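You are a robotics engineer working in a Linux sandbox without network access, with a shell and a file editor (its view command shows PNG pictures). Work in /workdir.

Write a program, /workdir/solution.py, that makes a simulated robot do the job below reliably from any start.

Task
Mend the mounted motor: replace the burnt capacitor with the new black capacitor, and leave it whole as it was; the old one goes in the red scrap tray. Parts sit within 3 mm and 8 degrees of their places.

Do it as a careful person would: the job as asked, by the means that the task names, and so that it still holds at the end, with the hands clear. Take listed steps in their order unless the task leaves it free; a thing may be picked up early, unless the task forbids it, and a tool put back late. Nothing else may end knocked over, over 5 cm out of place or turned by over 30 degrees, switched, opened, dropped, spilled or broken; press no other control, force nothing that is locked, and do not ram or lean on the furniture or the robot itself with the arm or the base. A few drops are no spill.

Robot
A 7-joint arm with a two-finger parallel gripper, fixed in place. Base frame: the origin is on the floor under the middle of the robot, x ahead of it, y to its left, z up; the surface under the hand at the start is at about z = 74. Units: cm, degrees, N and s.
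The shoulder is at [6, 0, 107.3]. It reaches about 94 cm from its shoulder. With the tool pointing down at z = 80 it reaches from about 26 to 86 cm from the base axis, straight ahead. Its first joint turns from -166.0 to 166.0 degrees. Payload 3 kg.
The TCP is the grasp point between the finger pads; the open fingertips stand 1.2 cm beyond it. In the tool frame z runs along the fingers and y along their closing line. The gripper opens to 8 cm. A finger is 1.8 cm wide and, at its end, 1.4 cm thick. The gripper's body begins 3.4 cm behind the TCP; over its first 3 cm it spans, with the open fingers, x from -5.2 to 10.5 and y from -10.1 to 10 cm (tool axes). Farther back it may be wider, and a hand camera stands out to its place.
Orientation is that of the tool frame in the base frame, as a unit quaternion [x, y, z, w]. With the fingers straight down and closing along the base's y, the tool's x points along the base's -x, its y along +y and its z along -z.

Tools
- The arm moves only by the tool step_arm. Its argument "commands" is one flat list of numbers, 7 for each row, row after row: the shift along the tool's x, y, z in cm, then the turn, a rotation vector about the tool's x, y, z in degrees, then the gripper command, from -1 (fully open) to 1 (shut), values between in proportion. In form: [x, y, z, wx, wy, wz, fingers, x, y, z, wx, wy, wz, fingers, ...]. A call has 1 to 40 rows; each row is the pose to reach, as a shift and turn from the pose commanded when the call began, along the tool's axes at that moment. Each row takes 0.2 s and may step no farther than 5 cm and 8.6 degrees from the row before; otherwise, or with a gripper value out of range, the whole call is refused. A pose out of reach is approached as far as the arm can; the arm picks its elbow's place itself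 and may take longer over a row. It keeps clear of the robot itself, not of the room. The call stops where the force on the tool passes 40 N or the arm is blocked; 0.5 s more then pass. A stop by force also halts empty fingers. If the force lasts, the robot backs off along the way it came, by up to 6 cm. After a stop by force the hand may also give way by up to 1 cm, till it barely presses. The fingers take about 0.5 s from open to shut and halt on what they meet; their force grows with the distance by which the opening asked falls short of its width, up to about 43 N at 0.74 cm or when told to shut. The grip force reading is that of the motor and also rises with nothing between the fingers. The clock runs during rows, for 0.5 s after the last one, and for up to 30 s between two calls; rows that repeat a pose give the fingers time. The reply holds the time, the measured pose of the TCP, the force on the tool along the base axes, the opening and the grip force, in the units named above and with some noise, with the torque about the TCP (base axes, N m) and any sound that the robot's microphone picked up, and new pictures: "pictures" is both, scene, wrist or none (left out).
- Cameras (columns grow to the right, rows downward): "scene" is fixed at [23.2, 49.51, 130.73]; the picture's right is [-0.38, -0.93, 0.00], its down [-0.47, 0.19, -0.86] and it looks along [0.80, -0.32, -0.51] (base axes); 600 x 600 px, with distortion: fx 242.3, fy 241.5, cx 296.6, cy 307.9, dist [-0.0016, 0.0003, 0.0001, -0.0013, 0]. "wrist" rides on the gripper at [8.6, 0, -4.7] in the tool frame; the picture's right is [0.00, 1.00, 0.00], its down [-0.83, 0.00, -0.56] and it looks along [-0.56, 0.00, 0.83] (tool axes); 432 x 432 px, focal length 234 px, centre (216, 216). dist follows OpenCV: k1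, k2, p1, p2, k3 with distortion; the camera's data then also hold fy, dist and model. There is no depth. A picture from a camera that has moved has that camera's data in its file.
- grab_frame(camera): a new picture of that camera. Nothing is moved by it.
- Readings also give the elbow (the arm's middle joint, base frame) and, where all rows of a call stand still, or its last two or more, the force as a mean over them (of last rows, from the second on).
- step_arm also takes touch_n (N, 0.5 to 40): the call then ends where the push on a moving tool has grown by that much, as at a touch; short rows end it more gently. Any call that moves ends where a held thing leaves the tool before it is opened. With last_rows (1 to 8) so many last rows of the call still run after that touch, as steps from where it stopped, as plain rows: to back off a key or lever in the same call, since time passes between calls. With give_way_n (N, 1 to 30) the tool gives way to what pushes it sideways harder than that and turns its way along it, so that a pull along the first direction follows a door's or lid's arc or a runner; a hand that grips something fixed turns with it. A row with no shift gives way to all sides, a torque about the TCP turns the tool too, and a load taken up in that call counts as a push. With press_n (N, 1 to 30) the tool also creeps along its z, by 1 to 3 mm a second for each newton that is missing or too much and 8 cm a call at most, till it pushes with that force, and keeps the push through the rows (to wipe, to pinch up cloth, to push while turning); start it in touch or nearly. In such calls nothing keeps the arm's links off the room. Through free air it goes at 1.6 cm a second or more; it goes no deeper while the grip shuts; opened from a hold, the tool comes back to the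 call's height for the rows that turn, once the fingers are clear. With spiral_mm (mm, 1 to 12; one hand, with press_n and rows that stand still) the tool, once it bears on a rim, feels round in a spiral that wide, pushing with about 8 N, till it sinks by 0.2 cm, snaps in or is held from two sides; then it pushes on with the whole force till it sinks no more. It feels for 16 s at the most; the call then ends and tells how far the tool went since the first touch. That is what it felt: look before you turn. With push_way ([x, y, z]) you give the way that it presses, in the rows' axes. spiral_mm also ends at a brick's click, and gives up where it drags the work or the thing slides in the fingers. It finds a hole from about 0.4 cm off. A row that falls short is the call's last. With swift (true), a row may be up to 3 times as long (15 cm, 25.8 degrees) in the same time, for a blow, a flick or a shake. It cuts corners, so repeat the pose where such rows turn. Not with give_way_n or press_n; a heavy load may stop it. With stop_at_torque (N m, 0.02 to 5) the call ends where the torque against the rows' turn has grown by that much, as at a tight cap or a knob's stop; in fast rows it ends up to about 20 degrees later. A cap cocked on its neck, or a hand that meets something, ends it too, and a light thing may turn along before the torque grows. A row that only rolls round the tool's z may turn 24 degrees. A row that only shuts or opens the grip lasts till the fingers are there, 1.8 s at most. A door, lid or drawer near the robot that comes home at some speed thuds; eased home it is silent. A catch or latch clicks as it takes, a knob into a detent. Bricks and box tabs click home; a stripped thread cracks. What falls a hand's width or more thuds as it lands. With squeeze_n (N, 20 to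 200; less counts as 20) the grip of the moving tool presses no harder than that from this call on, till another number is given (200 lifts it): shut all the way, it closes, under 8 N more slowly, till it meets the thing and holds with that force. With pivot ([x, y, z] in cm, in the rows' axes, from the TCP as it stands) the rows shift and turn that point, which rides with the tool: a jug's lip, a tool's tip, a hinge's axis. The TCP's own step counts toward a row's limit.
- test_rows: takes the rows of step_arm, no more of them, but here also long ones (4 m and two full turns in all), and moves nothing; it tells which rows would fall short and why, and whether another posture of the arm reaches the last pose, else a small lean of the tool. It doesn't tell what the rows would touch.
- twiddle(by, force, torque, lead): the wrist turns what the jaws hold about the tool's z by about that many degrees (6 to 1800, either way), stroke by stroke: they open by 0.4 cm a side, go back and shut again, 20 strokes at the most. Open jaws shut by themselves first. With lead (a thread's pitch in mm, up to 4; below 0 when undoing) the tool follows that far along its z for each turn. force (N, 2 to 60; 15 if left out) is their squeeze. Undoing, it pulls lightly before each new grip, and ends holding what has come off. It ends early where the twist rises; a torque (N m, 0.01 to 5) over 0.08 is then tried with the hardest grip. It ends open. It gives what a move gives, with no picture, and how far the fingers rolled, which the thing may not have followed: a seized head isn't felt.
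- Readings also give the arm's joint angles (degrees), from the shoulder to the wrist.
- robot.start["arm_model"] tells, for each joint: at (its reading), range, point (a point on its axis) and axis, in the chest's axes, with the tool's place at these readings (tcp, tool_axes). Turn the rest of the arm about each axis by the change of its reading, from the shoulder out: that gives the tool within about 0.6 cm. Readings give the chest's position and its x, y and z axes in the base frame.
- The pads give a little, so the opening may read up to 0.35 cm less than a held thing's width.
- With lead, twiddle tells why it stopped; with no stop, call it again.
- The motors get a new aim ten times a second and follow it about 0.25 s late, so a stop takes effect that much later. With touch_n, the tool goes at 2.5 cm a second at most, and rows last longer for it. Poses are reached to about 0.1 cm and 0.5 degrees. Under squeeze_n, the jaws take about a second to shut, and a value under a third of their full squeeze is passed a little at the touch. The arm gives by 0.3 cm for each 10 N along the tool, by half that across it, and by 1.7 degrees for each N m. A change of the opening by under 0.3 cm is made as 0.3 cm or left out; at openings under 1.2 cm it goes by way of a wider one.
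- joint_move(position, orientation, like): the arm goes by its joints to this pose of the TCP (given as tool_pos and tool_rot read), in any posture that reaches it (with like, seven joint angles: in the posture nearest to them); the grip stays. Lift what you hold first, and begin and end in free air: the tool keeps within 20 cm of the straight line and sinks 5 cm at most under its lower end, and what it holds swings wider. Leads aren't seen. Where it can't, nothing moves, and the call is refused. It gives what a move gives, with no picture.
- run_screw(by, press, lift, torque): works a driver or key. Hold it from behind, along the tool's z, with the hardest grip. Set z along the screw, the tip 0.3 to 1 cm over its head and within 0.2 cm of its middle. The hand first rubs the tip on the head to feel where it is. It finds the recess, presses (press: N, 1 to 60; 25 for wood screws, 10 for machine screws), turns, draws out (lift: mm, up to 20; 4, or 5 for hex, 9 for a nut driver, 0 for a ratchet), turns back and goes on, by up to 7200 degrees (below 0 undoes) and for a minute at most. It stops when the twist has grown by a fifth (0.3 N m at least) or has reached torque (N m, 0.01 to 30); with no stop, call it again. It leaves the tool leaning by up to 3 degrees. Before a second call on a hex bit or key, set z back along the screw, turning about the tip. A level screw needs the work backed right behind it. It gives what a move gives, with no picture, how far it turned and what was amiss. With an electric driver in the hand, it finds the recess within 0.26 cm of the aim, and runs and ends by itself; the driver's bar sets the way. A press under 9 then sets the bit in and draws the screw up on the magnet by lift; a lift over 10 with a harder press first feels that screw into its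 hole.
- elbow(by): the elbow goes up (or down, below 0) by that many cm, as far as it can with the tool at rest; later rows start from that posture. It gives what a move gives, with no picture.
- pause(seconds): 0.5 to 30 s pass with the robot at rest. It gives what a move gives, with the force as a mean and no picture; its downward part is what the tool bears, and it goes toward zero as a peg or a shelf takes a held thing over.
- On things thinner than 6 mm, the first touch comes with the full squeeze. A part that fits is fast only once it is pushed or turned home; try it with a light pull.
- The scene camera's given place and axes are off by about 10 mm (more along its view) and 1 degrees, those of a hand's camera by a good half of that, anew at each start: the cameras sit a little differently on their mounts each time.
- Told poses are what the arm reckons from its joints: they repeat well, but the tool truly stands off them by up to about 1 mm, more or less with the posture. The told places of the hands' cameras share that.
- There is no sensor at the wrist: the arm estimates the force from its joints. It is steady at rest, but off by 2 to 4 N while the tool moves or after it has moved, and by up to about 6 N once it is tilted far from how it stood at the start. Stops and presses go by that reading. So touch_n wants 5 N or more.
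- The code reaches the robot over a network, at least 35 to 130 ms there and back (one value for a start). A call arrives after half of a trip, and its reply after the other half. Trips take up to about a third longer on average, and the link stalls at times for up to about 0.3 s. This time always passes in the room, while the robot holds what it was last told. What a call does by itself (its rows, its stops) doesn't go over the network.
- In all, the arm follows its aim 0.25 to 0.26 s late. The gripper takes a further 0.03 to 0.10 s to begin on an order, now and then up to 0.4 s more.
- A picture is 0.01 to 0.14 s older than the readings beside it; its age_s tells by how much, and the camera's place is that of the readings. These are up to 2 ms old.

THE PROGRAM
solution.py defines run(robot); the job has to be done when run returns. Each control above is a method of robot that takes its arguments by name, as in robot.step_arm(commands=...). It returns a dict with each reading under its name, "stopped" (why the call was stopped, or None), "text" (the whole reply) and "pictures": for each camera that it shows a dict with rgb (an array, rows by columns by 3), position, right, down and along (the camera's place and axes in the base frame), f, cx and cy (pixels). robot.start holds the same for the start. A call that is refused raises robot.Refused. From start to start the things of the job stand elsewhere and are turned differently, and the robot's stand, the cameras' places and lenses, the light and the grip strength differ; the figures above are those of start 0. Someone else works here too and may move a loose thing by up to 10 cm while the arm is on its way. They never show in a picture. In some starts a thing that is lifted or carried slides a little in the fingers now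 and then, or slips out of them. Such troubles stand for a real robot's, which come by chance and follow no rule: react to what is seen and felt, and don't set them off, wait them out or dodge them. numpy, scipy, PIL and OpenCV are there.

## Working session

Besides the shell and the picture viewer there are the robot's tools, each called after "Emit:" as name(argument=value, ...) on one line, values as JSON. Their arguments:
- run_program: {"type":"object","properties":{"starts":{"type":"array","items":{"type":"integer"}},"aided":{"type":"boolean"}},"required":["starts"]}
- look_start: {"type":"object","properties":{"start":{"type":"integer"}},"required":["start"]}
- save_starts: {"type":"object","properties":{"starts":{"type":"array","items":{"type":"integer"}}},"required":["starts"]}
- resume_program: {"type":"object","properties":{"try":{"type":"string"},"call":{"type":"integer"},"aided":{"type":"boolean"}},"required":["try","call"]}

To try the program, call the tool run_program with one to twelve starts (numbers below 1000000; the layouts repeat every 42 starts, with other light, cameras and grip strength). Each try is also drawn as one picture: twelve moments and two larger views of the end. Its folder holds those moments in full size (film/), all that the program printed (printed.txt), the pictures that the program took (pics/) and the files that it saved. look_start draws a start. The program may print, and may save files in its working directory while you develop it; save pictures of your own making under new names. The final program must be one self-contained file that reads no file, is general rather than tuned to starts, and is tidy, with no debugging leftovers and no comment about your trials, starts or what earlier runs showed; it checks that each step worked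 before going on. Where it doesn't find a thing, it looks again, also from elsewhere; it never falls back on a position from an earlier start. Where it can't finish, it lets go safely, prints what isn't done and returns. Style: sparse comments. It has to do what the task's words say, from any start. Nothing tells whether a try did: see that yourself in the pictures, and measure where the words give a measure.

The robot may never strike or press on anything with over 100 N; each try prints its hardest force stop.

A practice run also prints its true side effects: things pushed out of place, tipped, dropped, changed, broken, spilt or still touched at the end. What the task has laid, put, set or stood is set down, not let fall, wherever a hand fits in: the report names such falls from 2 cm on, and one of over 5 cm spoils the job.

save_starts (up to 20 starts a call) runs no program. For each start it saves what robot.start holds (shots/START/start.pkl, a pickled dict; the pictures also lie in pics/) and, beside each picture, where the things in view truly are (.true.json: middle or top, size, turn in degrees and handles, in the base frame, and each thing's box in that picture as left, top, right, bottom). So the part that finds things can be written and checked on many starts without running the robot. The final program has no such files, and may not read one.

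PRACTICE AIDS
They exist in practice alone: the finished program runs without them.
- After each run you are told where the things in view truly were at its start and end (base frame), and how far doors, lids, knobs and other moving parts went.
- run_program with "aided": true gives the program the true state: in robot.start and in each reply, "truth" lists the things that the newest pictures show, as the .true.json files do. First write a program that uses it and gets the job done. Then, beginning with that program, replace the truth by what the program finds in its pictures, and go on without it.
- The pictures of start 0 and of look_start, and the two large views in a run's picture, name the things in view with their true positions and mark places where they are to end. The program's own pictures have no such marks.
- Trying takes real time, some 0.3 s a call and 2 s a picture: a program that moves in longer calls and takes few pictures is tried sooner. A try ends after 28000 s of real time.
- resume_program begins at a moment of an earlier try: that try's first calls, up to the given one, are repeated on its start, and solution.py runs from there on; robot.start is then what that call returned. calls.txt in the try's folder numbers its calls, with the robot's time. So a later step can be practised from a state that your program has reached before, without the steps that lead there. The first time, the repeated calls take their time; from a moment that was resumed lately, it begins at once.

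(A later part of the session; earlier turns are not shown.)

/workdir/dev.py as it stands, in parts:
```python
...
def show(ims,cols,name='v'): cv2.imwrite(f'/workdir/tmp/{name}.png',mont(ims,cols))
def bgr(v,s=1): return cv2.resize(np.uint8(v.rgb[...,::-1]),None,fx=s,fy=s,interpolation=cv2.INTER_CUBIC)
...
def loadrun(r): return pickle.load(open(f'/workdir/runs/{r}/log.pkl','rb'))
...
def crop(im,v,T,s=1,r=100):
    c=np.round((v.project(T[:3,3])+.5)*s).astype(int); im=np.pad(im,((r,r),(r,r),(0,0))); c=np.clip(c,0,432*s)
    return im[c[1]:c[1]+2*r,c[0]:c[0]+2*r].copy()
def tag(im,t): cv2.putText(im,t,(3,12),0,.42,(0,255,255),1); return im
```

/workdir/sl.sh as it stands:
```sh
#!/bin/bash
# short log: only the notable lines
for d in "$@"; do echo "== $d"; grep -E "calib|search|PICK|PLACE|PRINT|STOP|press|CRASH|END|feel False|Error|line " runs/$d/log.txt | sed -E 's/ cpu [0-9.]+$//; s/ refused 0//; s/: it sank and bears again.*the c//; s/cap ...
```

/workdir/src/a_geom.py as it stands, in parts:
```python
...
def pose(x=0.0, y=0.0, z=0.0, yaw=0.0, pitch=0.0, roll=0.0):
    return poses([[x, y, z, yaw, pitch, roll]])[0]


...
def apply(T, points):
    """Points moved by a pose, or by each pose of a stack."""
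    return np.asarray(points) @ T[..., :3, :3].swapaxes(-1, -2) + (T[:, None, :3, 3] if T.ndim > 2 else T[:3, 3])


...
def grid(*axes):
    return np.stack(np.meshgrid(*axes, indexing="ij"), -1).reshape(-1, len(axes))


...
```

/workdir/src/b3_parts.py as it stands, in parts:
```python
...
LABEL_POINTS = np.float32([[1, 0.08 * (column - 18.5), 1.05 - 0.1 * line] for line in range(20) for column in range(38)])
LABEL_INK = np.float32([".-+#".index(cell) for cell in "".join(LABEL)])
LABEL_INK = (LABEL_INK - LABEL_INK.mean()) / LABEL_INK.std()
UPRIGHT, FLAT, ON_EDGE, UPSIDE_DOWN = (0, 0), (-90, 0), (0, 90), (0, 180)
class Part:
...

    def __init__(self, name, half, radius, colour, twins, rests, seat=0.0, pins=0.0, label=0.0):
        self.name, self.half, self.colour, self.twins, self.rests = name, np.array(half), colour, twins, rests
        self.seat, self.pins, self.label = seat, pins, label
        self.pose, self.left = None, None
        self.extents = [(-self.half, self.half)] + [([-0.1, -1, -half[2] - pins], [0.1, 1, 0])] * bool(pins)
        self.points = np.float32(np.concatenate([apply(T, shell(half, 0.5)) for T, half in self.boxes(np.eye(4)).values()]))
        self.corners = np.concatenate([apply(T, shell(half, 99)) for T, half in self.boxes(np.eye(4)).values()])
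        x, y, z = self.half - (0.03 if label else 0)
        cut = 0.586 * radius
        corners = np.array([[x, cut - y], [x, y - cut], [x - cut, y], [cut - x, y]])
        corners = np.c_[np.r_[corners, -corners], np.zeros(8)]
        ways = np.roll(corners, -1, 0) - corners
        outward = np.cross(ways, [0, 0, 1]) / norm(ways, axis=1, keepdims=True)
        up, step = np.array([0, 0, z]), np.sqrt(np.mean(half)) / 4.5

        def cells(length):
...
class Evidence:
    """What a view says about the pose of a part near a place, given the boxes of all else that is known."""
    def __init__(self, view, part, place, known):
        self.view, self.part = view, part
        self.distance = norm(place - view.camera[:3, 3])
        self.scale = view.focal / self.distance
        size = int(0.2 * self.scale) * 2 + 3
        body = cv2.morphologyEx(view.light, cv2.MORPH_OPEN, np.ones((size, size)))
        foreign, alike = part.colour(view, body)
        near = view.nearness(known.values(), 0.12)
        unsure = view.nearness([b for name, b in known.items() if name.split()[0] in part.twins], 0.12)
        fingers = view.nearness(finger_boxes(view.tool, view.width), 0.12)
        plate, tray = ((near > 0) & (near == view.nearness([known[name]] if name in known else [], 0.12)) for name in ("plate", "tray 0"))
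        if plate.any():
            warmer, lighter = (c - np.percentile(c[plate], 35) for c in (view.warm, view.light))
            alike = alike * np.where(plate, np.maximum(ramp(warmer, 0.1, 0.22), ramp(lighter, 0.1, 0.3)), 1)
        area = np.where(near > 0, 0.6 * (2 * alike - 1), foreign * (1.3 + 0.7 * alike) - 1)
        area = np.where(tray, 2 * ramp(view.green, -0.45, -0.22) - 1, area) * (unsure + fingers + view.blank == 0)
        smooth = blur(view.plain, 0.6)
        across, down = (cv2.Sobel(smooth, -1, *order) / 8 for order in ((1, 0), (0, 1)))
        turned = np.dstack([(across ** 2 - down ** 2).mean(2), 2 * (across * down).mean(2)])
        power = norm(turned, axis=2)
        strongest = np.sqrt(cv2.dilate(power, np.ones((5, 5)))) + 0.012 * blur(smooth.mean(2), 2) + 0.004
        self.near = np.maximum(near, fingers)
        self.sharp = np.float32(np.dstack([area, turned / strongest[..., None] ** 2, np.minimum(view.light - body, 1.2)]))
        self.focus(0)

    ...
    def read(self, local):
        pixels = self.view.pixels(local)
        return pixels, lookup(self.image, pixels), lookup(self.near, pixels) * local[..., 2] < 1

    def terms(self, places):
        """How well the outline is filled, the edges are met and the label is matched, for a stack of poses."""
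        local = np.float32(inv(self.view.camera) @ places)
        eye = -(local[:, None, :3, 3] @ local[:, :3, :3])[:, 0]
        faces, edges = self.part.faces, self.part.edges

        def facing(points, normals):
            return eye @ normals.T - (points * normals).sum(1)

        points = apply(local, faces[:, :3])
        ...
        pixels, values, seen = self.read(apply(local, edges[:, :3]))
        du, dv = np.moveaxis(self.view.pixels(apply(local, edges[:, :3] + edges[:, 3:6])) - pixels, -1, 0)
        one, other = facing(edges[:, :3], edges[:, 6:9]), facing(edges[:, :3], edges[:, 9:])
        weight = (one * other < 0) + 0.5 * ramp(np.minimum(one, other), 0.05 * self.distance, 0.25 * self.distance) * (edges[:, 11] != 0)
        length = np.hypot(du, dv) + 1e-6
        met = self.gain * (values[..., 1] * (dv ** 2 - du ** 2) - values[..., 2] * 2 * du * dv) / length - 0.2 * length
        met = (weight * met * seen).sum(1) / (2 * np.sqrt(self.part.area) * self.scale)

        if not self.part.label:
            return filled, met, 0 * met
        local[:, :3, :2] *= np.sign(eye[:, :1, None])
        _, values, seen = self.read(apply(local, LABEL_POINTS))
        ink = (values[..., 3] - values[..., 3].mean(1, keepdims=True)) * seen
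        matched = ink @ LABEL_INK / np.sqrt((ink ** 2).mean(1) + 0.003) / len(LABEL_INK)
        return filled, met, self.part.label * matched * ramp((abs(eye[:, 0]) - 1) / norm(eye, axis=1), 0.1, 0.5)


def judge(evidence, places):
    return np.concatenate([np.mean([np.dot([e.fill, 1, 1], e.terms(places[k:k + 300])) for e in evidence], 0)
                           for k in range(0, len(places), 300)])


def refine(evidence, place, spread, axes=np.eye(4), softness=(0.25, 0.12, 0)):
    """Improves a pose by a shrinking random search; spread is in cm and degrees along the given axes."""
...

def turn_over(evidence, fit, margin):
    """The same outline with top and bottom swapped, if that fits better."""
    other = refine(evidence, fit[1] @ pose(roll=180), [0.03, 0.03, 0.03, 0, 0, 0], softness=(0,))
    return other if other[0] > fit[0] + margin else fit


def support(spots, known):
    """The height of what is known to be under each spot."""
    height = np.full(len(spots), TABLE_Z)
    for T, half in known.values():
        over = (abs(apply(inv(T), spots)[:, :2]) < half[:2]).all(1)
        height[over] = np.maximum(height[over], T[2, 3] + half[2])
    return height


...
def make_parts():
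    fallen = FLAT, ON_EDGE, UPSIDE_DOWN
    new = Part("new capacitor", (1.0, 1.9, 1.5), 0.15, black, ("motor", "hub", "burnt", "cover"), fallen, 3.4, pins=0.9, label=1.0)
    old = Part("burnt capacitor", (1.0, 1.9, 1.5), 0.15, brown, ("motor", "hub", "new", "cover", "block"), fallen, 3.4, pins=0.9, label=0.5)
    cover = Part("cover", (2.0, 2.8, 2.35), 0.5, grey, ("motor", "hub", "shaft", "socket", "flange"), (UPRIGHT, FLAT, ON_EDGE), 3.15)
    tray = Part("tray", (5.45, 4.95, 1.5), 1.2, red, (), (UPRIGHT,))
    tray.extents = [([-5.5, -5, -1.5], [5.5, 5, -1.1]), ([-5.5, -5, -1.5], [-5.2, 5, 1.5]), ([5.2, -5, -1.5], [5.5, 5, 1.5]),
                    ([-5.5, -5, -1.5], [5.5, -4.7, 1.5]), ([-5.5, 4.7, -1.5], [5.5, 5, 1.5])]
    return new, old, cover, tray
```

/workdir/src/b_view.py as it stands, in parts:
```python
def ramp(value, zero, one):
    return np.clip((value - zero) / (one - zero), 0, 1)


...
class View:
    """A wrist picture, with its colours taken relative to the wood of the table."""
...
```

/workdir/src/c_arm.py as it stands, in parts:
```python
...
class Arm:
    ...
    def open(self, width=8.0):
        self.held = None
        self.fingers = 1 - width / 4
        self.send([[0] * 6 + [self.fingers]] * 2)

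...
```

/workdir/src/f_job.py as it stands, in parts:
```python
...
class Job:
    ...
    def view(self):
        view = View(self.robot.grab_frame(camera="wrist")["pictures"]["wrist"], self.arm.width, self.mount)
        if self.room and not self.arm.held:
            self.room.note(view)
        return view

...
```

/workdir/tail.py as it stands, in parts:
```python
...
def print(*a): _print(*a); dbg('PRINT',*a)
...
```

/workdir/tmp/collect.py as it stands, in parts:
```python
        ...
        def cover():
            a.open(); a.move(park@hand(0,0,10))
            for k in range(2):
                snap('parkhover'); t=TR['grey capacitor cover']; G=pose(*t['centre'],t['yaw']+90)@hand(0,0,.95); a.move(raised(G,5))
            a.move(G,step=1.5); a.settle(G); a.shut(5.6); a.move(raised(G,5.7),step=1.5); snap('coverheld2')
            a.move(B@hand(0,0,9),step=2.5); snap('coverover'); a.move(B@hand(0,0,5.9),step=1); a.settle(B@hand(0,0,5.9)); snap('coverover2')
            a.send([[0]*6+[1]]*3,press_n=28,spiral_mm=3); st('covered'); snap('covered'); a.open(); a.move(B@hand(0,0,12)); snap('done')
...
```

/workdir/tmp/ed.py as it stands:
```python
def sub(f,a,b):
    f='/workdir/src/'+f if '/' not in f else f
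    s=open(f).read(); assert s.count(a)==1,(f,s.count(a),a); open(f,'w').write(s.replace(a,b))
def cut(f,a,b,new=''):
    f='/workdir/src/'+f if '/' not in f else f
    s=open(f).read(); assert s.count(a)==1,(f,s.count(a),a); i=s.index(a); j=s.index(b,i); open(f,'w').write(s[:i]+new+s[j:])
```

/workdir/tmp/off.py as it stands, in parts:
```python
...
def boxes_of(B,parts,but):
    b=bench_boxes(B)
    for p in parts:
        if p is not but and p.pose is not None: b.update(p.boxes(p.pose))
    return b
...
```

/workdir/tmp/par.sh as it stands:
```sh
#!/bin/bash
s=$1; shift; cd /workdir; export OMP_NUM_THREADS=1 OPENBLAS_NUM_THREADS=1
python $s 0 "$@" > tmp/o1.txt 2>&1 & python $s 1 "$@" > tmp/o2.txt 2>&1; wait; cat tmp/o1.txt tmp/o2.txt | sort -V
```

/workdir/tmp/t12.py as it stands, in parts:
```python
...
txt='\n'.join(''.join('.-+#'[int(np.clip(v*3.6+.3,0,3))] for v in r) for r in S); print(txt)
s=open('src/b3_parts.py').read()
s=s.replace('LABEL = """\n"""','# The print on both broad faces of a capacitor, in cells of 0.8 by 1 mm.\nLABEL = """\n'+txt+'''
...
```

Emit:
run_program(starts=[4,5,13,2], aided=true)

```text
start 4: the program ran to its end; ended at 173 s after 126 calls; force stops 0; side effects: capacitor cover is still touched; picture: runs/021_start4/film.png
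truly, at the start (base frame, cm): new black capacitor middle [73.8, 28.1, 75.2], turned -170.0 degrees; grey capacitor cover middle [65.7, 34.0, 77.2], turned -90.0 degrees; blue plug middle [59.3, -2.5, 74.6], turned 90.0 degrees; yellow plug middle [59.3, 1.7, 74.6], turned 90.0 degrees; brown plug middle [59.3, 5.9, 74.6], turned 90.0 degrees; blue lead middle [71.2, -2.6, 74.3]; green plug middle [59.3, 10.1, 74.6], turned 90.0 degrees; yellow lead middle [71.2, 1.6, 74.3]; brown lead middle [71.2, 5.9, 74.3]
truly, at the end (base frame, cm): new black capacitor middle [73.8, 28.1, 75.2], turned -170.0 degrees; grey capacitor cover middle [65.8, 33.9, 81.3], turned -90.0 degrees; burnt capacitor middle [65.7, 34.0, 77.0], turned -90.0 degrees; scrap tray top [66.6, 46.2, 74.4], turned -105.0 degrees; red scrap tray middle [66.6, 46.2, 75.5], turned -105.0 degrees; green lead middle [71.2, 10.1, 74.3]; green plug middle [59.3, 10.1, 74.6], turned 90.0 degrees; brown lead middle [71.2, 5.9, 74.3]; brown plug middle [59.3, 5.9, 74.6], turned 90.0 degrees; green plug middle [83.1, 10.1, 74.6], turned 90.0 degrees; leaflet middle [93.4, 48.4, 87.3], turned -80.0 degrees; yellow lead middle [71.2, 1.6, 74.3]; yellow plug middle [59.3, 1.7, 74.6], turned 90.0 degrees; brown plug middle [83.1, 5.9, 74.6], turned 90.0 degrees; yellow plug middle [83.1, 1.7, 74.6], turned 90.0 degrees; blue lead middle [71.2, -2.6, 74.3]
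variant 0
Trying again: the cover met something on its way down.
Trying again: the cover met something on its way down.
Trying again: the cover met something on its way down.
Trying again: the cover met something on its way down.
the cover met something on its way down

start 5: the program ran to its end; ended at 760 s after 581 calls; force stops 0; side effects: capacitor cover is still touched; picture: runs/021_start5/film.png
truly, at the start (base frame, cm): new black capacitor middle [41.9, 33.9, 75.0], turned -81.0 degrees; grey capacitor cover middle [60.7, 34.0, 77.2], turned -90.0 degrees; scrap tray top [64.4, 51.0, 74.4], turned -89.0 degrees; yellow plug middle [54.3, 1.7, 74.6], turned 90.0 degrees; blue plug middle [54.3, -2.5, 74.6], turned 90.0 degrees; brown plug middle [54.3, 5.9, 74.6], turned 90.0 degrees; green plug middle [54.3, 10.1, 74.6], turned 90.0 degrees; yellow lead middle [66.2, 1.6, 74.3]; blue lead middle [66.2, -2.6, 74.3]; brown lead middle [66.2, 5.9, 74.3]; green lead middle [66.2, 10.1, 74.3]
truly, at the end (base frame, cm): new black capacitor middle [41.9, 33.9, 75.0], turned -81.0 degrees; grey capacitor cover middle [60.2, 34.1, 82.7], turned 90.0 degrees; burnt capacitor middle [60.7, 34.0, 77.0], turned -90.0 degrees; scrap tray top [64.4, 51.0, 74.4], turned -89.0 degrees; red scrap tray middle [64.4, 51.0, 75.5], turned -89.0 degrees; green plug middle [54.3, 10.1, 74.6], turned 90.0 degrees; green lead middle [66.2, 10.1, 74.3]; leaflet middle [86.8, 40.6, 87.3], turned -80.0 degrees; brown plug middle [54.3, 5.9, 74.6], turned 90.0 degrees; brown lead middle [66.2, 5.9, 74.3]; green plug middle [78.1, 10.1, 74.6], turned 90.0 degrees; yellow plug middle [54.3, 1.7, 74.6], turned 90.0 degrees; yellow lead middle [66.2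, 1.6, 74.3]; brown plug middle [78.1, 5.9, 74.6], turned 90.0 degrees; yellow plug middle [78.1, 1.7, 74.6], turned 90.0 degrees; blue plug middle [54.3, -2.5, 74.6], turned 90.0 degrees
variant 1
Trying again: the cover is not where it was.
Trying again: the cover is not where it was.
Trying again: the cover is not where it was.
Trying again: the cover is not where it was.
Trying again: the cover met something on its way down.
Trying again: the cover met something on its way down.
the cover could not be brought to its place

start 13: the program ran to its end; ended at 110 s after 77 calls; force stops 0; side effects: none; picture: runs/021_start13/film.png
truly, at the start (base frame, cm): new black capacitor middle [45.6, 34.0, 75.0], turned -53.0 degrees; grey capacitor cover middle [60.7, 34.0, 77.2], turned -90.0 degrees; scrap tray top [64.8, 51.3, 74.4], turned -84.0 degrees
truly, at the end (base frame, cm): new black capacitor middle [45.5, 34.2, 75.0], turned -53.0 degrees; grey capacitor cover middle [60.7, 34.0, 77.2], turned -90.0 degrees; scrap tray top [64.8, 51.3, 74.4], turned -84.0 degrees; red scrap tray middle [64.8, 51.3, 75.5], turned -84.0 degrees; green lead middle [66.2, 10.1, 74.3]; green plug middle [54.3, 10.1, 74.6], turned 90.0 degrees; leaflet middle [86.5, 47.2, 87.3], turned -83.0 degrees; brown lead middle [66.2, 5.9, 74.3]; brown plug middle [54.3, 5.9, 74.6], turned 90.0 degrees; green plug middle [78.1, 10.1, 74.6], turned 90.0 degrees; yellow lead middle [66.2, 1.6, 74.3]; yellow plug middle [54.3, 1.7, 74.6], turned 90.0 degrees; blue lead middle [66.2, -2.5, 74.3]; blue plug middle [54.3, -2.5, 74.6], turned 90.0 degrees
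variant 2

start 2: the program ran to its end; ended at 156 s after 102 calls; force stops 0; side effects: none; picture: runs/021_start2/film.png
truly, at the start (base frame, cm): new black capacitor middle [46.6, 30.9, 75.0], turned 157.0 degrees; grey capacitor cover middle [60.7, 34.0, 77.2], turned -90.0 degrees; scrap tray top [58.8, 49.7, 74.4], turned -87.0 degrees
truly, at the end (base frame, cm): new black capacitor middle [46.5, 31.1, 75.0], turned 158.0 degrees; grey capacitor cover middle [60.7, 34.0, 77.2], turned -90.0 degrees; scrap tray top [58.8, 49.7, 74.4], turned -87.0 degrees; red scrap tray middle [58.8, 49.7, 75.5], turned -87.0 degrees; green lead middle [66.2, 10.1, 74.3]; green plug middle [54.3, 10.1, 74.6], turned 90.0 degrees; leaflet middle [85.6, 45.4, 87.3], turned -82.0 degrees; brown lead middle [66.2, 5.9, 74.3]; brown plug middle [54.3, 5.9, 74.6], turned 90.0 degrees; green plug middle [78.1, 10.1, 74.6], turned 90.0 degrees; yellow plug middle [54.3, 1.7, 74.6], turned 90.0 degrees; yellow lead middle [66.2, 1.6, 74.3]; brown plug middle [78.1, 5.9, 74.6], turned 90.0 degrees; yellow plug middle [78.1, 1.7, 74.6], turned 90.0 degrees; blue plug middle [54.3, -2.5, 74.6], turned 90.0 degrees; blue lead middle [66.2, -2.6, 74.3]
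variant 3
```

```bash
cd /workdir && W=135 ./sl.sh 021_start4 021_start13 021_start2 | grep -v "calib\|search tray\|search new"; W=135 ./sl.sh 021_start5 | sed -n '5,32p'; cat > tmp/s5.py <<'E'
exec(open('/workdir/tmp/off.py').read())
ims=[]
for s in (4,5,13,2):
    d=loadrun(f'021_start{s}'); n=0
    for k,e in enumerate(d['log']):
        t=e['truth'].get('grey capacitor cover')
        if t and t['_n']==k and t['tilt']>20 and n<(20 if s==5 else 10) and (s!=5 or k%3==0):
            n+=1; v=View(e['pic'],e['w'],d['mount']); ims.append(tag(crop(bgr(v,1),v,pose(*t['centre']),1,85),f"{s}:{k} {e['name']} {t['tilt']}"))
show(ims,10)
E
python tmp/s5.py
```

```text
== 021_start4
  19.6 PICK cover park hand (0.00 0.00 4.09|-0.0 0.0 0.0) off [0.   0.   0.94] w 5.6 7.3999999999999995
  49.8 PRINT variant 0
  66.4 search cover 1.20 (-11.41 -7.18 2.02|yaw 173.5 tilt 90.0 roll 0.0) ERR 0.10 -0.01 0.00 tilt -0.0 v 13
  85.8 search cover 1.16 (-11.38 -7.18 2.02|yaw -6.8 tilt 90.0 roll 0.0) ERR 0.12 -0.00 0.00 tilt 0.0 v 16
  85.8 PICK cover seat hand (-12.32 -7.07 2.82|-6.8 -32.0 -0.0) off [0.8  0.   0.94] w 5.6 7.3999999999999995
 110.4 PLACE cover park (-14.00 3.00 2.37|yaw -0.0 tilt 0.0 roll 0.0) hand (-13.25 2.99 3.42|-0.0 58.0 0.0)
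 126.7 PICK cover seat hand (-13.90 2.99 3.31|0.2 0.0 0.0) off [0.   0.   0.94] w 5.6 7.3999999999999995
 142.2 PLACE cover seat (0.00 0.00 3.15|yaw -0.0 tilt 0.0 roll 0.0) hand (0.02 -0.05 4.10|-0.0 0.0 0.0)
 148.2   feel False left 2.20 (0.01 -0.03 8.21|0.3 -0.1 -0.0) [1.5, -0.3, 1.6] 3: the force on the tool changed by as much as was asked
 148.2 PRINT Trying again: the cover met something on its way down.
 149.6 PLACE cover seat (0.00 0.00 3.15|yaw -0.0 tilt 0.0 roll 0.0) hand (0.03 -0.05 4.16|-0.0 0.0 0.0)
 154.3   feel False left 2.19 (0.08 -0.08 8.20|-0.2 0.2 -0.0) [1.5, -1.6, 1.2] 3: the force on the tool changed by as much as was asked
 154.3 PRINT Trying again: the cover met something on its way down.
 155.7 PLACE cover seat (0.00 0.00 3.15|yaw -0.0 tilt 0.0 roll 0.0) hand (0.02 -0.05 4.16|-0.0 0.0 0.0)
 160.5   feel False left 2.19 (0.08 -0.05 8.20|0.1 0.1 0.0) [0.1, -1.9, 0.6] 3: the force on the tool changed by as much as was asked; 
 160.5 PRINT Trying again: the cover met something on its way down.
 161.9 PLACE cover seat (0.00 0.00 3.15|yaw -0.0 tilt 0.0 roll 0.0) hand (0.02 -0.05 4.16|-0.0 0.0 0.0)
 166.7   feel False left 2.22 (0.05 -0.01 8.22|-0.1 0.0 0.0) [1.5, 0.4, 2.7] 3: the force on the tool changed by as much as was asked; 
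 166.7 PRINT Trying again: the cover met something on its way down.
 168.1 PLACE cover seat (0.00 0.00 3.15|yaw -0.0 tilt 0.0 roll 0.0) hand (0.01 -0.05 4.15|-0.0 0.0 0.0)
 172.9   feel False left 2.19 (0.03 -0.13 8.19|0.1 0.0 0.1) [3.1, -1.6, 2.9] 3: the force on the tool changed by as much as was asked; 
 172.9 PRINT the cover met something on its way down
 172.9 END
== 021_start13
  17.9 PICK cover park hand (0.00 0.00 4.09|-0.0 0.0 0.0) off [0.   0.   0.94] w 5.6 7.3999999999999995
  50.8 PRINT variant 2
  66.8 search cover 1.24 (-12.41 -4.39 2.29|yaw 5.1 tilt 0.0 roll 0.0) ERR -0.01 0.14 0.05 tilt 0.0 v 12
  66.8 PICK cover seat hand (-12.41 -4.39 3.74|5.1 0.0 0.0) off [0.   0.   1.46] w 5.6 7.3999999999999995
  90.8 PLACE cover seat (0.00 0.00 3.15|yaw -0.0 tilt 0.0 roll 0.0) hand (0.05 0.05 4.54|-0.0 0.0 0.0)
 104.7   press (28, 3) {'spiral_mm': 3} True (0.09 -0.05 4.43|0.0 -0.1 -0.0) [0.0, -1.5, -0.2] 3 snap
 109.9 END
== 021_start2
  16.4 PICK cover park hand (0.00 0.00 4.09|0.0 0.0 0.0) off [0.   0.   0.94] w 5.6 7.3999999999999995
  44.4 PRINT variant 3
  61.9 search cover 1.16 (-13.78 -11.90 1.99|yaw -148.2 tilt 90.0 roll 0.0) ERR 0.02 0.03 0.00 tilt 0.0 v 12
  79.9 search cover 1.19 (-13.76 -11.91 1.99|yaw 31.8 tilt 90.0 roll 0.0) ERR 0.04 0.02 0.00 tilt 0.0 v 15
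  79.9 PICK cover seat hand (-14.56 -12.40 2.79|31.8 -32.0 -0.0) off [0.8  0.   0.94] w 5.6 7.3999999999999995
  99.8 PLACE cover park (-11.00 3.00 2.34|yaw 90.0 tilt 0.0 roll 0.0) hand (-11.01 3.83 3.32|90.0 58.0 -0.0)
 119.2 PICK cover seat hand (-11.02 3.00 3.28|90.0 0.0 0.0) off [0.   0.   0.94] w 5.6 7.3999999999999995
 133.4 PLACE cover seat (0.00 0.00 3.15|yaw 0.0 tilt 0.0 roll 0.0) hand (-0.01 -0.01 4.06|0.0 0.0 0.0)
 149.6   press (28, 3) {'spiral_mm': 3} True (0.02 -0.03 4.09|0.1 0.1 0.3) [2.3, 0.5, -0.6] 3 snap
 155.7 END
  17.0 PICK cover park hand (0.00 0.00 4.09|0.0 0.0 0.0) off [0.   0.   0.94] w 5.6 7.3999999999999995
  47.4 PRINT variant 1
  69.2 search cover 1.20 (-15.33 -7.81 2.04|yaw 30.6 tilt 90.0 roll 0.0) ERR 0.02 0.04 0.00 tilt 0.0 v 12
  89.6 search cover 1.22 (-15.31 -7.79 2.04|yaw 30.6 tilt 90.0 roll 0.0) ERR 0.05 0.05 0.00 tilt 0.0 v 15
  89.6 PICK cover seat hand (-16.11 -8.27 2.84|30.6 -32.0 0.0) off [0.8  0.   0.94] w 5.6 7.3999999999999995
 112.8 PLACE cover park (-9.50 3.00 2.39|yaw 90.0 tilt 0.0 roll 0.0) hand (-9.53 3.82 3.28|90.0 58.0 0.0)
 117.6 PLACE cover table (-17.00 -9.00 2.04|yaw -180.0 tilt 90.0 roll 0.0) hand (-18.01 -9.08 2.94|0.0 -32.0 -0.0)
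 129.7 PICK cover seat hand (-16.06 -9.00 2.84|-0.0 54.0 -0.0) off [0.8  0.   0.94] w 5.6 7.3999999999999995
 144.1 PLACE cover park (-9.50 4.50 2.39|yaw 180.0 tilt 0.0 roll 0.0) hand (-10.37 4.53 3.28|-0.0 -36.0 -0.0)
 148.2 PLACE cover table (-17.00 -9.00 2.95|yaw -180.0 tilt 120.0 roll 0.0) hand (-17.38 -8.90 4.28|180.0 24.0 -0.0)
 172.9 search cover 1.14 (-18.62 -8.91 2.04|yaw -180.0 tilt 90.0 roll 0.0) ERR 0.03 -0.05 0.00 tilt -0.0 v 26
 192.7 search cover 1.23 (-18.63 -8.80 2.04|yaw 179.6 tilt 90.0 roll 0.0) ERR 0.02 0.05 0.00 tilt -0.0 v 29
 192.7 PICK cover seat hand (-17.69 -8.81 2.84|-0.4 54.0 -0.0) off [0.8  0.   0.94] w 5.6 7.3999999999999995
 213.2 PLACE cover park (-9.50 4.50 2.39|yaw 180.0 tilt 0.0 roll 0.0) hand (-10.32 4.46 3.34|-0.0 -36.0 -0.0)
 228.4 PICK cover seat hand (-9.71 4.50 3.33|0.1 0.0 0.0) off [0.   0.   0.94] w 5.6 7.3999999999999995
 244.2 PLACE cover seat (0.00 0.00 3.15|yaw 180.0 tilt 0.0 roll 0.0) hand (-0.05 0.02 4.13|-0.0 0.0 0.0)
 246.9 PLACE cover table (-17.00 -9.00 2.39|yaw 0.0 tilt 180.0 roll 0.0) hand (-17.21 -9.10 3.46|-0.0 0.0 -0.0)
 258.5 PICK cover seat hand (-16.20 -9.00 3.33|0.0 58.0 -0.0) off [-0.8   0.   -0.94] w 5.6 7.3999999999999995
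 274.6 PLACE cover table (-17.00 -9.00 2.04|yaw 0.0 tilt 90.0 roll 0.0) hand (-17.87 -9.06 2.79|0.0 -32.0 -0.0)
 285.3 PICK cover seat hand (-16.06 -9.00 2.84|0.0 54.0 -0.0) off [-0.8   0.    0.94] w 5.6 7.3999999999999995
 301.8 PLACE cover park (-9.50 4.50 2.39|yaw 0.0 tilt 0.0 roll 0.0) hand (-10.29 4.53 3.35|0.0 -36.0 0.0)
 316.9 PICK cover seat hand (-9.77 4.61 3.33|0.8 0.0 0.0) off [0.   0.   0.94] w 5.6 7.3999999999999995
 324.2 PRINT Trying again: the cover is not where it was.
 338.0 search cover 0.89 (-9.78 4.59 2.39|yaw 0.7 tilt 0.0 roll 0.0) ERR 0.01 0.02 0.05 tilt -180.0 v 49
 360.7 search cover 0.70 (-9.80 4.64 2.39|yaw -179.4 tilt 0.0 roll 0.0) ERR -0.01 0.06 0.05 tilt -180.0 v 52
 360.7 PICK cover seat hand (-9.80 4.64 3.33|0.6 0.0 0.0) off [0.   0.   0.94] w 5.6 7.3999999999999995
 376.4 PRINT Trying again: the cover is not where it was.
 390.4 search cover 0.90 (-9.79 4.56 2.39|yaw 0.4 tilt 0.0 roll 0.0) ERR -0.01 -0.01 0.05 tilt -180.0 v 57
```

View /workdir/tmp/v.png

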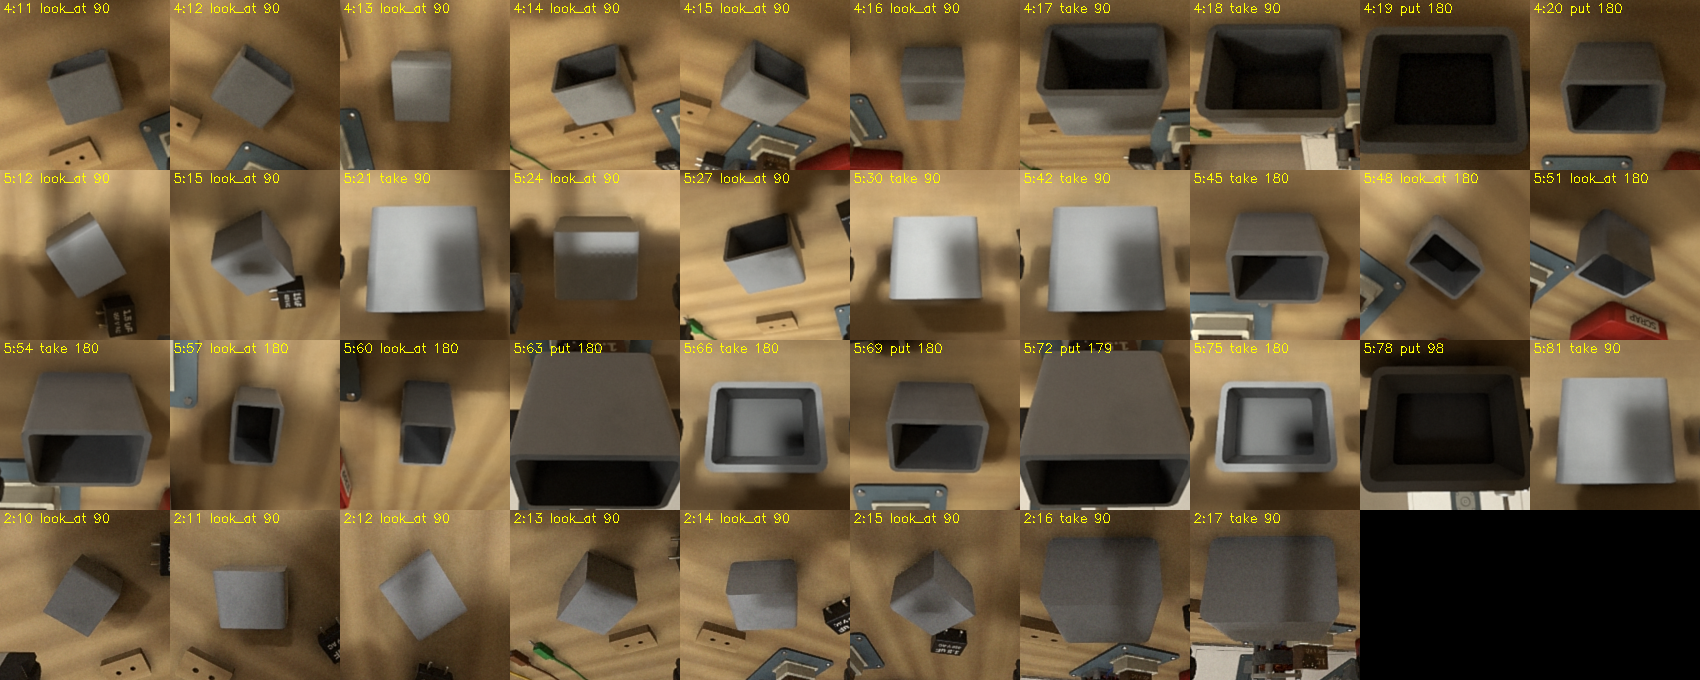

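```bash
cd /workdir && python - <<'E'
exec(open('/workdir/tmp/ed.py').read())
cut('b3_parts.py','def turn_over','def support','''def turn_over(evidence, fit, margin):
    """The same outline with top and bottom swapped, if that fits better."""
    same, other = (refine(evidence, fit[1] @ pose(roll=roll), [0.03, 0.03, 0.03, 0, 0, 0], softness=(0,)) for roll in (0, 180))
    return other if other[0] > same[0] + margin else fit


''')
cut('b3_parts.py','        if not self.part.label:','def judge','''        marks = self.part.marks(self, local, eye) if self.part.marks else 0
        return filled, met, self.part.trust * marks + 0 * met


def label(evidence, local, eye):
    """How well the print on the broad face that is turned to the camera matches."""
    local[:, :3, :2] *= np.sign(eye[:, :1, None])
    _, values, seen = evidence.read(apply(local, LABEL_POINTS))
    ink = (values[..., 3] - values[..., 3].mean(1, keepdims=True)) * seen
    matched = ink @ LABEL_INK / np.sqrt((ink ** 2).mean(1) + 0.003) / len(LABEL_INK)
    return matched * ramp((abs(eye[:, 0]) - 1) / norm(eye, axis=1), 0.1, 0.5)


def rim(evidence, local, eye):
    """Counts against a pose whose end in view has a light rim though it should be shut, or the reverse."""
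    half = evidence.part.half
    local[:, :3, 1:3] *= np.sign(eye[:, 2:, None])
    sides = np.r_[grid([-1, 1], np.linspace(-0.7, 0.7, 8), [1]), grid(np.linspace(-0.6, 0.6, 6), [-1, 1], [1])]
    (_, outer, seen), (_, inner, _) = (evidence.read(apply(local, sides * (half - [inset, inset, 0]))) for inset in (0.17, 0.6))
    seen = seen & (outer[..., 4] != 0)
    hollow = ramp((np.clip(outer[..., 4] - inner[..., 4], -0.1, 0.4) * seen).sum(1) / (seen.sum(1) + 1), 0.05, 0.17)
    return -abs(hollow - (eye[:, 2] < 0)) * seen.mean(1) * ramp((abs(eye[:, 2]) - half[2]) / norm(eye, axis=1), 0.1, 0.4)


''')
sub('b3_parts.py','''        self.sharp = np.float32(np.dstack([area, turned / strongest[..., None] ** 2, np.minimum(view.light - body, 1.2)]))''',
'''        shade = view.light if part.marks is rim else np.minimum(view.light - body, 1.2)
        self.sharp = np.float32(np.dstack([area, turned / strongest[..., None] ** 2, shade]))''')
s=open('src/b3_parts.py').read().replace('[..., 4]','[..., 3]'); open('src/b3_parts.py','w').write(s)
sub('b3_parts.py','seat=0.0, pins=0.0, label=0.0):','seat=0.0, pins=0.0, marks=None, trust=0.0):')
sub('b3_parts.py','self.seat, self.pins, self.label = seat, pins, label','self.seat, self.pins, self.marks, self.trust = seat, pins, marks, trust')
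sub('b3_parts.py','(0.03 if label else 0)','(0.03 if pins else 0)')
sub('b3_parts.py','pins=0.9, label=1.0)','0.9, label, 1.0)')
sub('b3_parts.py','pins=0.9, label=0.5)','0.9, label, 0.5)')
sub('b3_parts.py','(UPRIGHT, FLAT, ON_EDGE), 3.15)','(UPRIGHT, *fallen), 3.15, 0, rim, 0.7)')
sub('b3_parts.py','and the label is matched','and the marks are matched')
E
cat > tmp/s12.py <<'E'
exec(open('/workdir/tmp/off.py').read())
# rim term at the logged poses: value for the pose as logged and turned over
for r in sys.argv[2:][int(sys.argv[1])::2]:
    d=loadrun(r); B=d['B']; parts=make_parts(); cover=parts[2]; out=[]
    for k,e in enumerate(d['log']):
        t=e['truth'].get('grey capacitor cover')
        if k<9 or not t or t['_n']!=k or e['name'] not in('take','put'): continue
        v=View(e['pic'],e['w'],d['mount'])
        for p in parts: p.pose=e['poses'][p.name]
        T=cover.pose if e['grasp'] is None else v.tool@inv(e['grasp']) if abs(e['w']-5.6)<.3 else None
        if T is None or norm(T[:3,3]-t['centre'])>.6 or norm(T[:2,3]-v.tool[:2,3])>3: continue
        ev=[Evidence(v,cover,T[:3,3],boxes_of(B,parts,cover))]
        a,b=(refine(ev,T@pose(roll=x),[.05,.05,.05,0,0,0],softness=(0,))[0] for x in (0,180))
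        tilt=np.degrees(np.arccos(np.clip(T[2,2],-1,1)))
        ok='?' if 60<t['tilt']<120 else 'R' if abs(tilt-t['tilt'])<30 else 'W'
        out.append(f"{k}{e['name'][0]}{ok} {a:.2f}/{b:.2f}")
    print(r,'; '.join(out),flush=True)
E
tmp/par.sh tmp/s12.py 021_start4 021_start5 021_start2 021_start13 020_start0 020_start26 020_start19 020_start6 015_start7 015_start10 015_start11 015_start14 015_start17
```

```text
015_start7 16tR 0.96/0.25; 17tR 1.13/0.42; 18pR 0.86/0.47; 19pR 1.33/0.63; 53tR 1.57/0.86; 54tR 1.45/0.75; 55pR 0.91/0.52; 56pR 0.82/0.44; 57pR 1.07/0.37
015_start10 17tR 0.95/0.24; 18tR 1.06/0.35; 19pR 1.01/0.49; 20pR 1.32/0.61; 43tR 1.49/0.78; 44tR 1.63/0.92; 45pR 0.99/0.36; 46pR 0.96/0.35; 47pR 0.92/0.21
015_start11 16tR 0.94/0.24; 17tR 1.04/0.34; 18pR 1.09/0.66; 19pR 1.55/0.85; 32tR 1.53/0.82; 33tR 1.50/0.80; 34pR 0.94/0.52; 35pR 1.05/0.63; 36pR 0.98/0.27
015_start14 16tR 0.88/0.17; 17tR 0.99/0.29; 18pR 0.82/0.20; 19pR 1.32/0.61; 42tR 1.61/0.91; 43tR 1.66/0.96; 44pR 0.90/0.35; 45pR 0.78/0.25; 46pR 0.92/0.22
015_start17 20tR 1.07/0.36; 21tR 1.05/0.35; 22pR 1.02/0.40; 23pR 1.25/0.54; 39tR 1.20/0.50; 40tR 1.25/0.54; 41pR 1.04/0.43; 42pR 0.98/0.37; 43pR 1.08/0.37
020_start0 18tR 0.82/0.11; 19tR 1.04/0.34; 20pR 0.92/0.43; 21pR 1.18/0.47; 47tR 1.24/0.54; 48tR 1.32/0.62; 49pR 0.86/0.38; 50pR 0.70/0.22; 51pR 1.05/0.34
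020_start6 23tR 0.87/0.17; 24tR 1.00/0.30; 25pR 1.11/0.70; 26pR 1.24/0.54; 39tR 1.27/0.56; 40tR 1.37/0.67; 41pR 1.00/0.64; 42pR 0.91/0.48; 43pR 0.95/0.24
020_start19 16tR 0.91/0.21; 17tR 0.99/0.28; 18pR 1.11/0.55; 19pR 1.22/0.52; 32tR 1.22/0.52; 33tR 1.26/0.55; 34pR 1.16/0.60; 35pR 1.17/0.60; 36pR 0.99/0.28
020_start26 17tR 1.05/0.35; 18tR 1.10/0.40; 19pR 1.55/1.18; 20pR 1.53/0.83; 33tR 1.56/0.86; 34tR 1.68/0.97; 38tR 1.43/0.72; 39tR 1.69/0.98; 43tR 1.53/0.83; 44tR 1.72/1.01; 45pR 0.87/0.50; 46pR 0.88/0.51; 47pR 1.01/0.31
021_start2 9tR 1.09/0.38; 16t? 1.20/0.50; 17t? 0.88/0.17; 18pR 1.54/0.84; 19pR 1.17/0.46; 20tR 1.28/0.58; 21tR 1.35/0.64; 22pR 1.14/0.48; 23pR 0.99/0.32; 24pR 0.97/0.26
021_start4 9tR 0.98/0.27; 10tR 1.08/0.37; 17t? 0.50/1.20; 18t? 0.16/0.86; 19pW 0.47/1.17; 20pW 0.52/1.22; 21tW 0.51/1.20; 22tW 0.61/1.30; 23pW 0.53/1.07; 24pW 0.58/1.11; 25pW 0.56/1.09; 26pW 0.59/1.12; 27pW 0.52/1.05
021_start5 9tR 0.99/0.28; 16t? 1.15/0.45; 17t? 1.09/0.38; 18pR 1.63/0.92; 19p? 0.88/1.58; 20t? 1.31/1.31; 21t? 1.45/1.45; 22pW 1.22/1.22; 23pR 1.51/1.52; 30t? 1.52/1.52; 31t? 1.65/1.64; 32pR 1.22/1.21; 33pR 1.24/0.54; 34tR 1.26/0.56; 35tR 1.24/0.53; 36pR 1.14/0.52; 37pW 1.02/1.59; 38tW 0.91/1.62; 39tW 1.00/1.70; 40p? 0.91/1.61; 41t? 1.53/1.52; 42t? 1.57/1.57; 43pW 1.08/1.09; 44pW -0.09/0.63; 45tW 0.37/1.07; 46tW 0.40/1.09; 53tW 0.31/1.00; 54tW 0.41/1.11; 61tW 0.29/0.98; 62tW 0.41/1.11; 63pW 0.48/1.04; 64pR 1.35/0.80; 65tR 1.51/0.81; 66tR 1.60/0.90; 67p? 1.47/0.76; 68pW 0.91/1.61; 69pW 0.47/1.17; 70tW 0.63/1.33; 71tW 0.39/1.09; 72pW 0.44/0.98; 73pR 1.40/0.85; 74tR 1.62/0.92; 75tR 1.59/0.89; 76p? 1.35/0.65; 77p? 0.89/0.19; 79t? 0.66/0.65; 80t? 1.52/1.52; 81t? 1.62/1.61; 82pR 1.08/1.08; 83pR 1.22/0.52; 84tR 1.29/0.59; 85tR 1.27/0.56; 89tR 1.27/0.57; 90tR 1.22/0.51; 94tR 1.27/0.57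; 95tR 1.25/0.54; 96pR 1.18/0.47; 97pW 1.04/1.61; 98tW 0.94/1.64; 99tW 0.98/1.68; 100p? 0.75/1.45; 101p? 0.27/0.96; 102t? 1.47/1.47; 103t? 1.64/1.63; 104pW 1.15/1.17; 105pW 0.33/1.00; 106tW 0.34/1.03; 107tW 0.35/1.05; 108pW 0.31/0.87; 109pW 0.06/0.61
021_start13 9tR 1.16/0.45; 13tR 1.37/0.67; 14tR 1.40/0.71; 15pR 1.05/0.50; 16pR 0.88/0.32; 17pR 1.11/0.41
```

```bash
cd /workdir && ls && cat build.sh && wc -l src/*.py && ls runs | tail -20
```

```text
build.sh
dev.py
geo.py
lib0.py
mont.py
pics
runs
shots
sl.sh
solution.py
src
start0
tail.py
tmp
up.py
#!/bin/bash
# build.sh [final | extra.py]
cd /workdir
python - "$@" <<'P'
import glob,sys
s='\n\n'.join(open(f).read() for f in sorted(glob.glob('src/*.py')))
if sys.argv[1:]!=['final']:
    s+=''.join(open(f).read() for f in sys.argv[1:])+open('tail.py').read()
compile(s,'s','exec'); open('solution.py','w').write(s); print(len(s.splitlines()),'lines')
P
  100 src/a_geom.py
   75 src/b2_bench.py
  294 src/b3_parts.py
   65 src/b_view.py
  115 src/c_arm.py
   98 src/d_room.py
  193 src/e_plan.py
  330 src/f_job.py
 1270 total
015_start22
015_start26
015_start4
015_start6
015_start7
016_start0
017_start1
018_start0
019_start0
020_start0
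020_start1
020_start19
020_start22
020_start26
020_start4
020_start6
021_start13
021_start2
021_start4
021_start5
```

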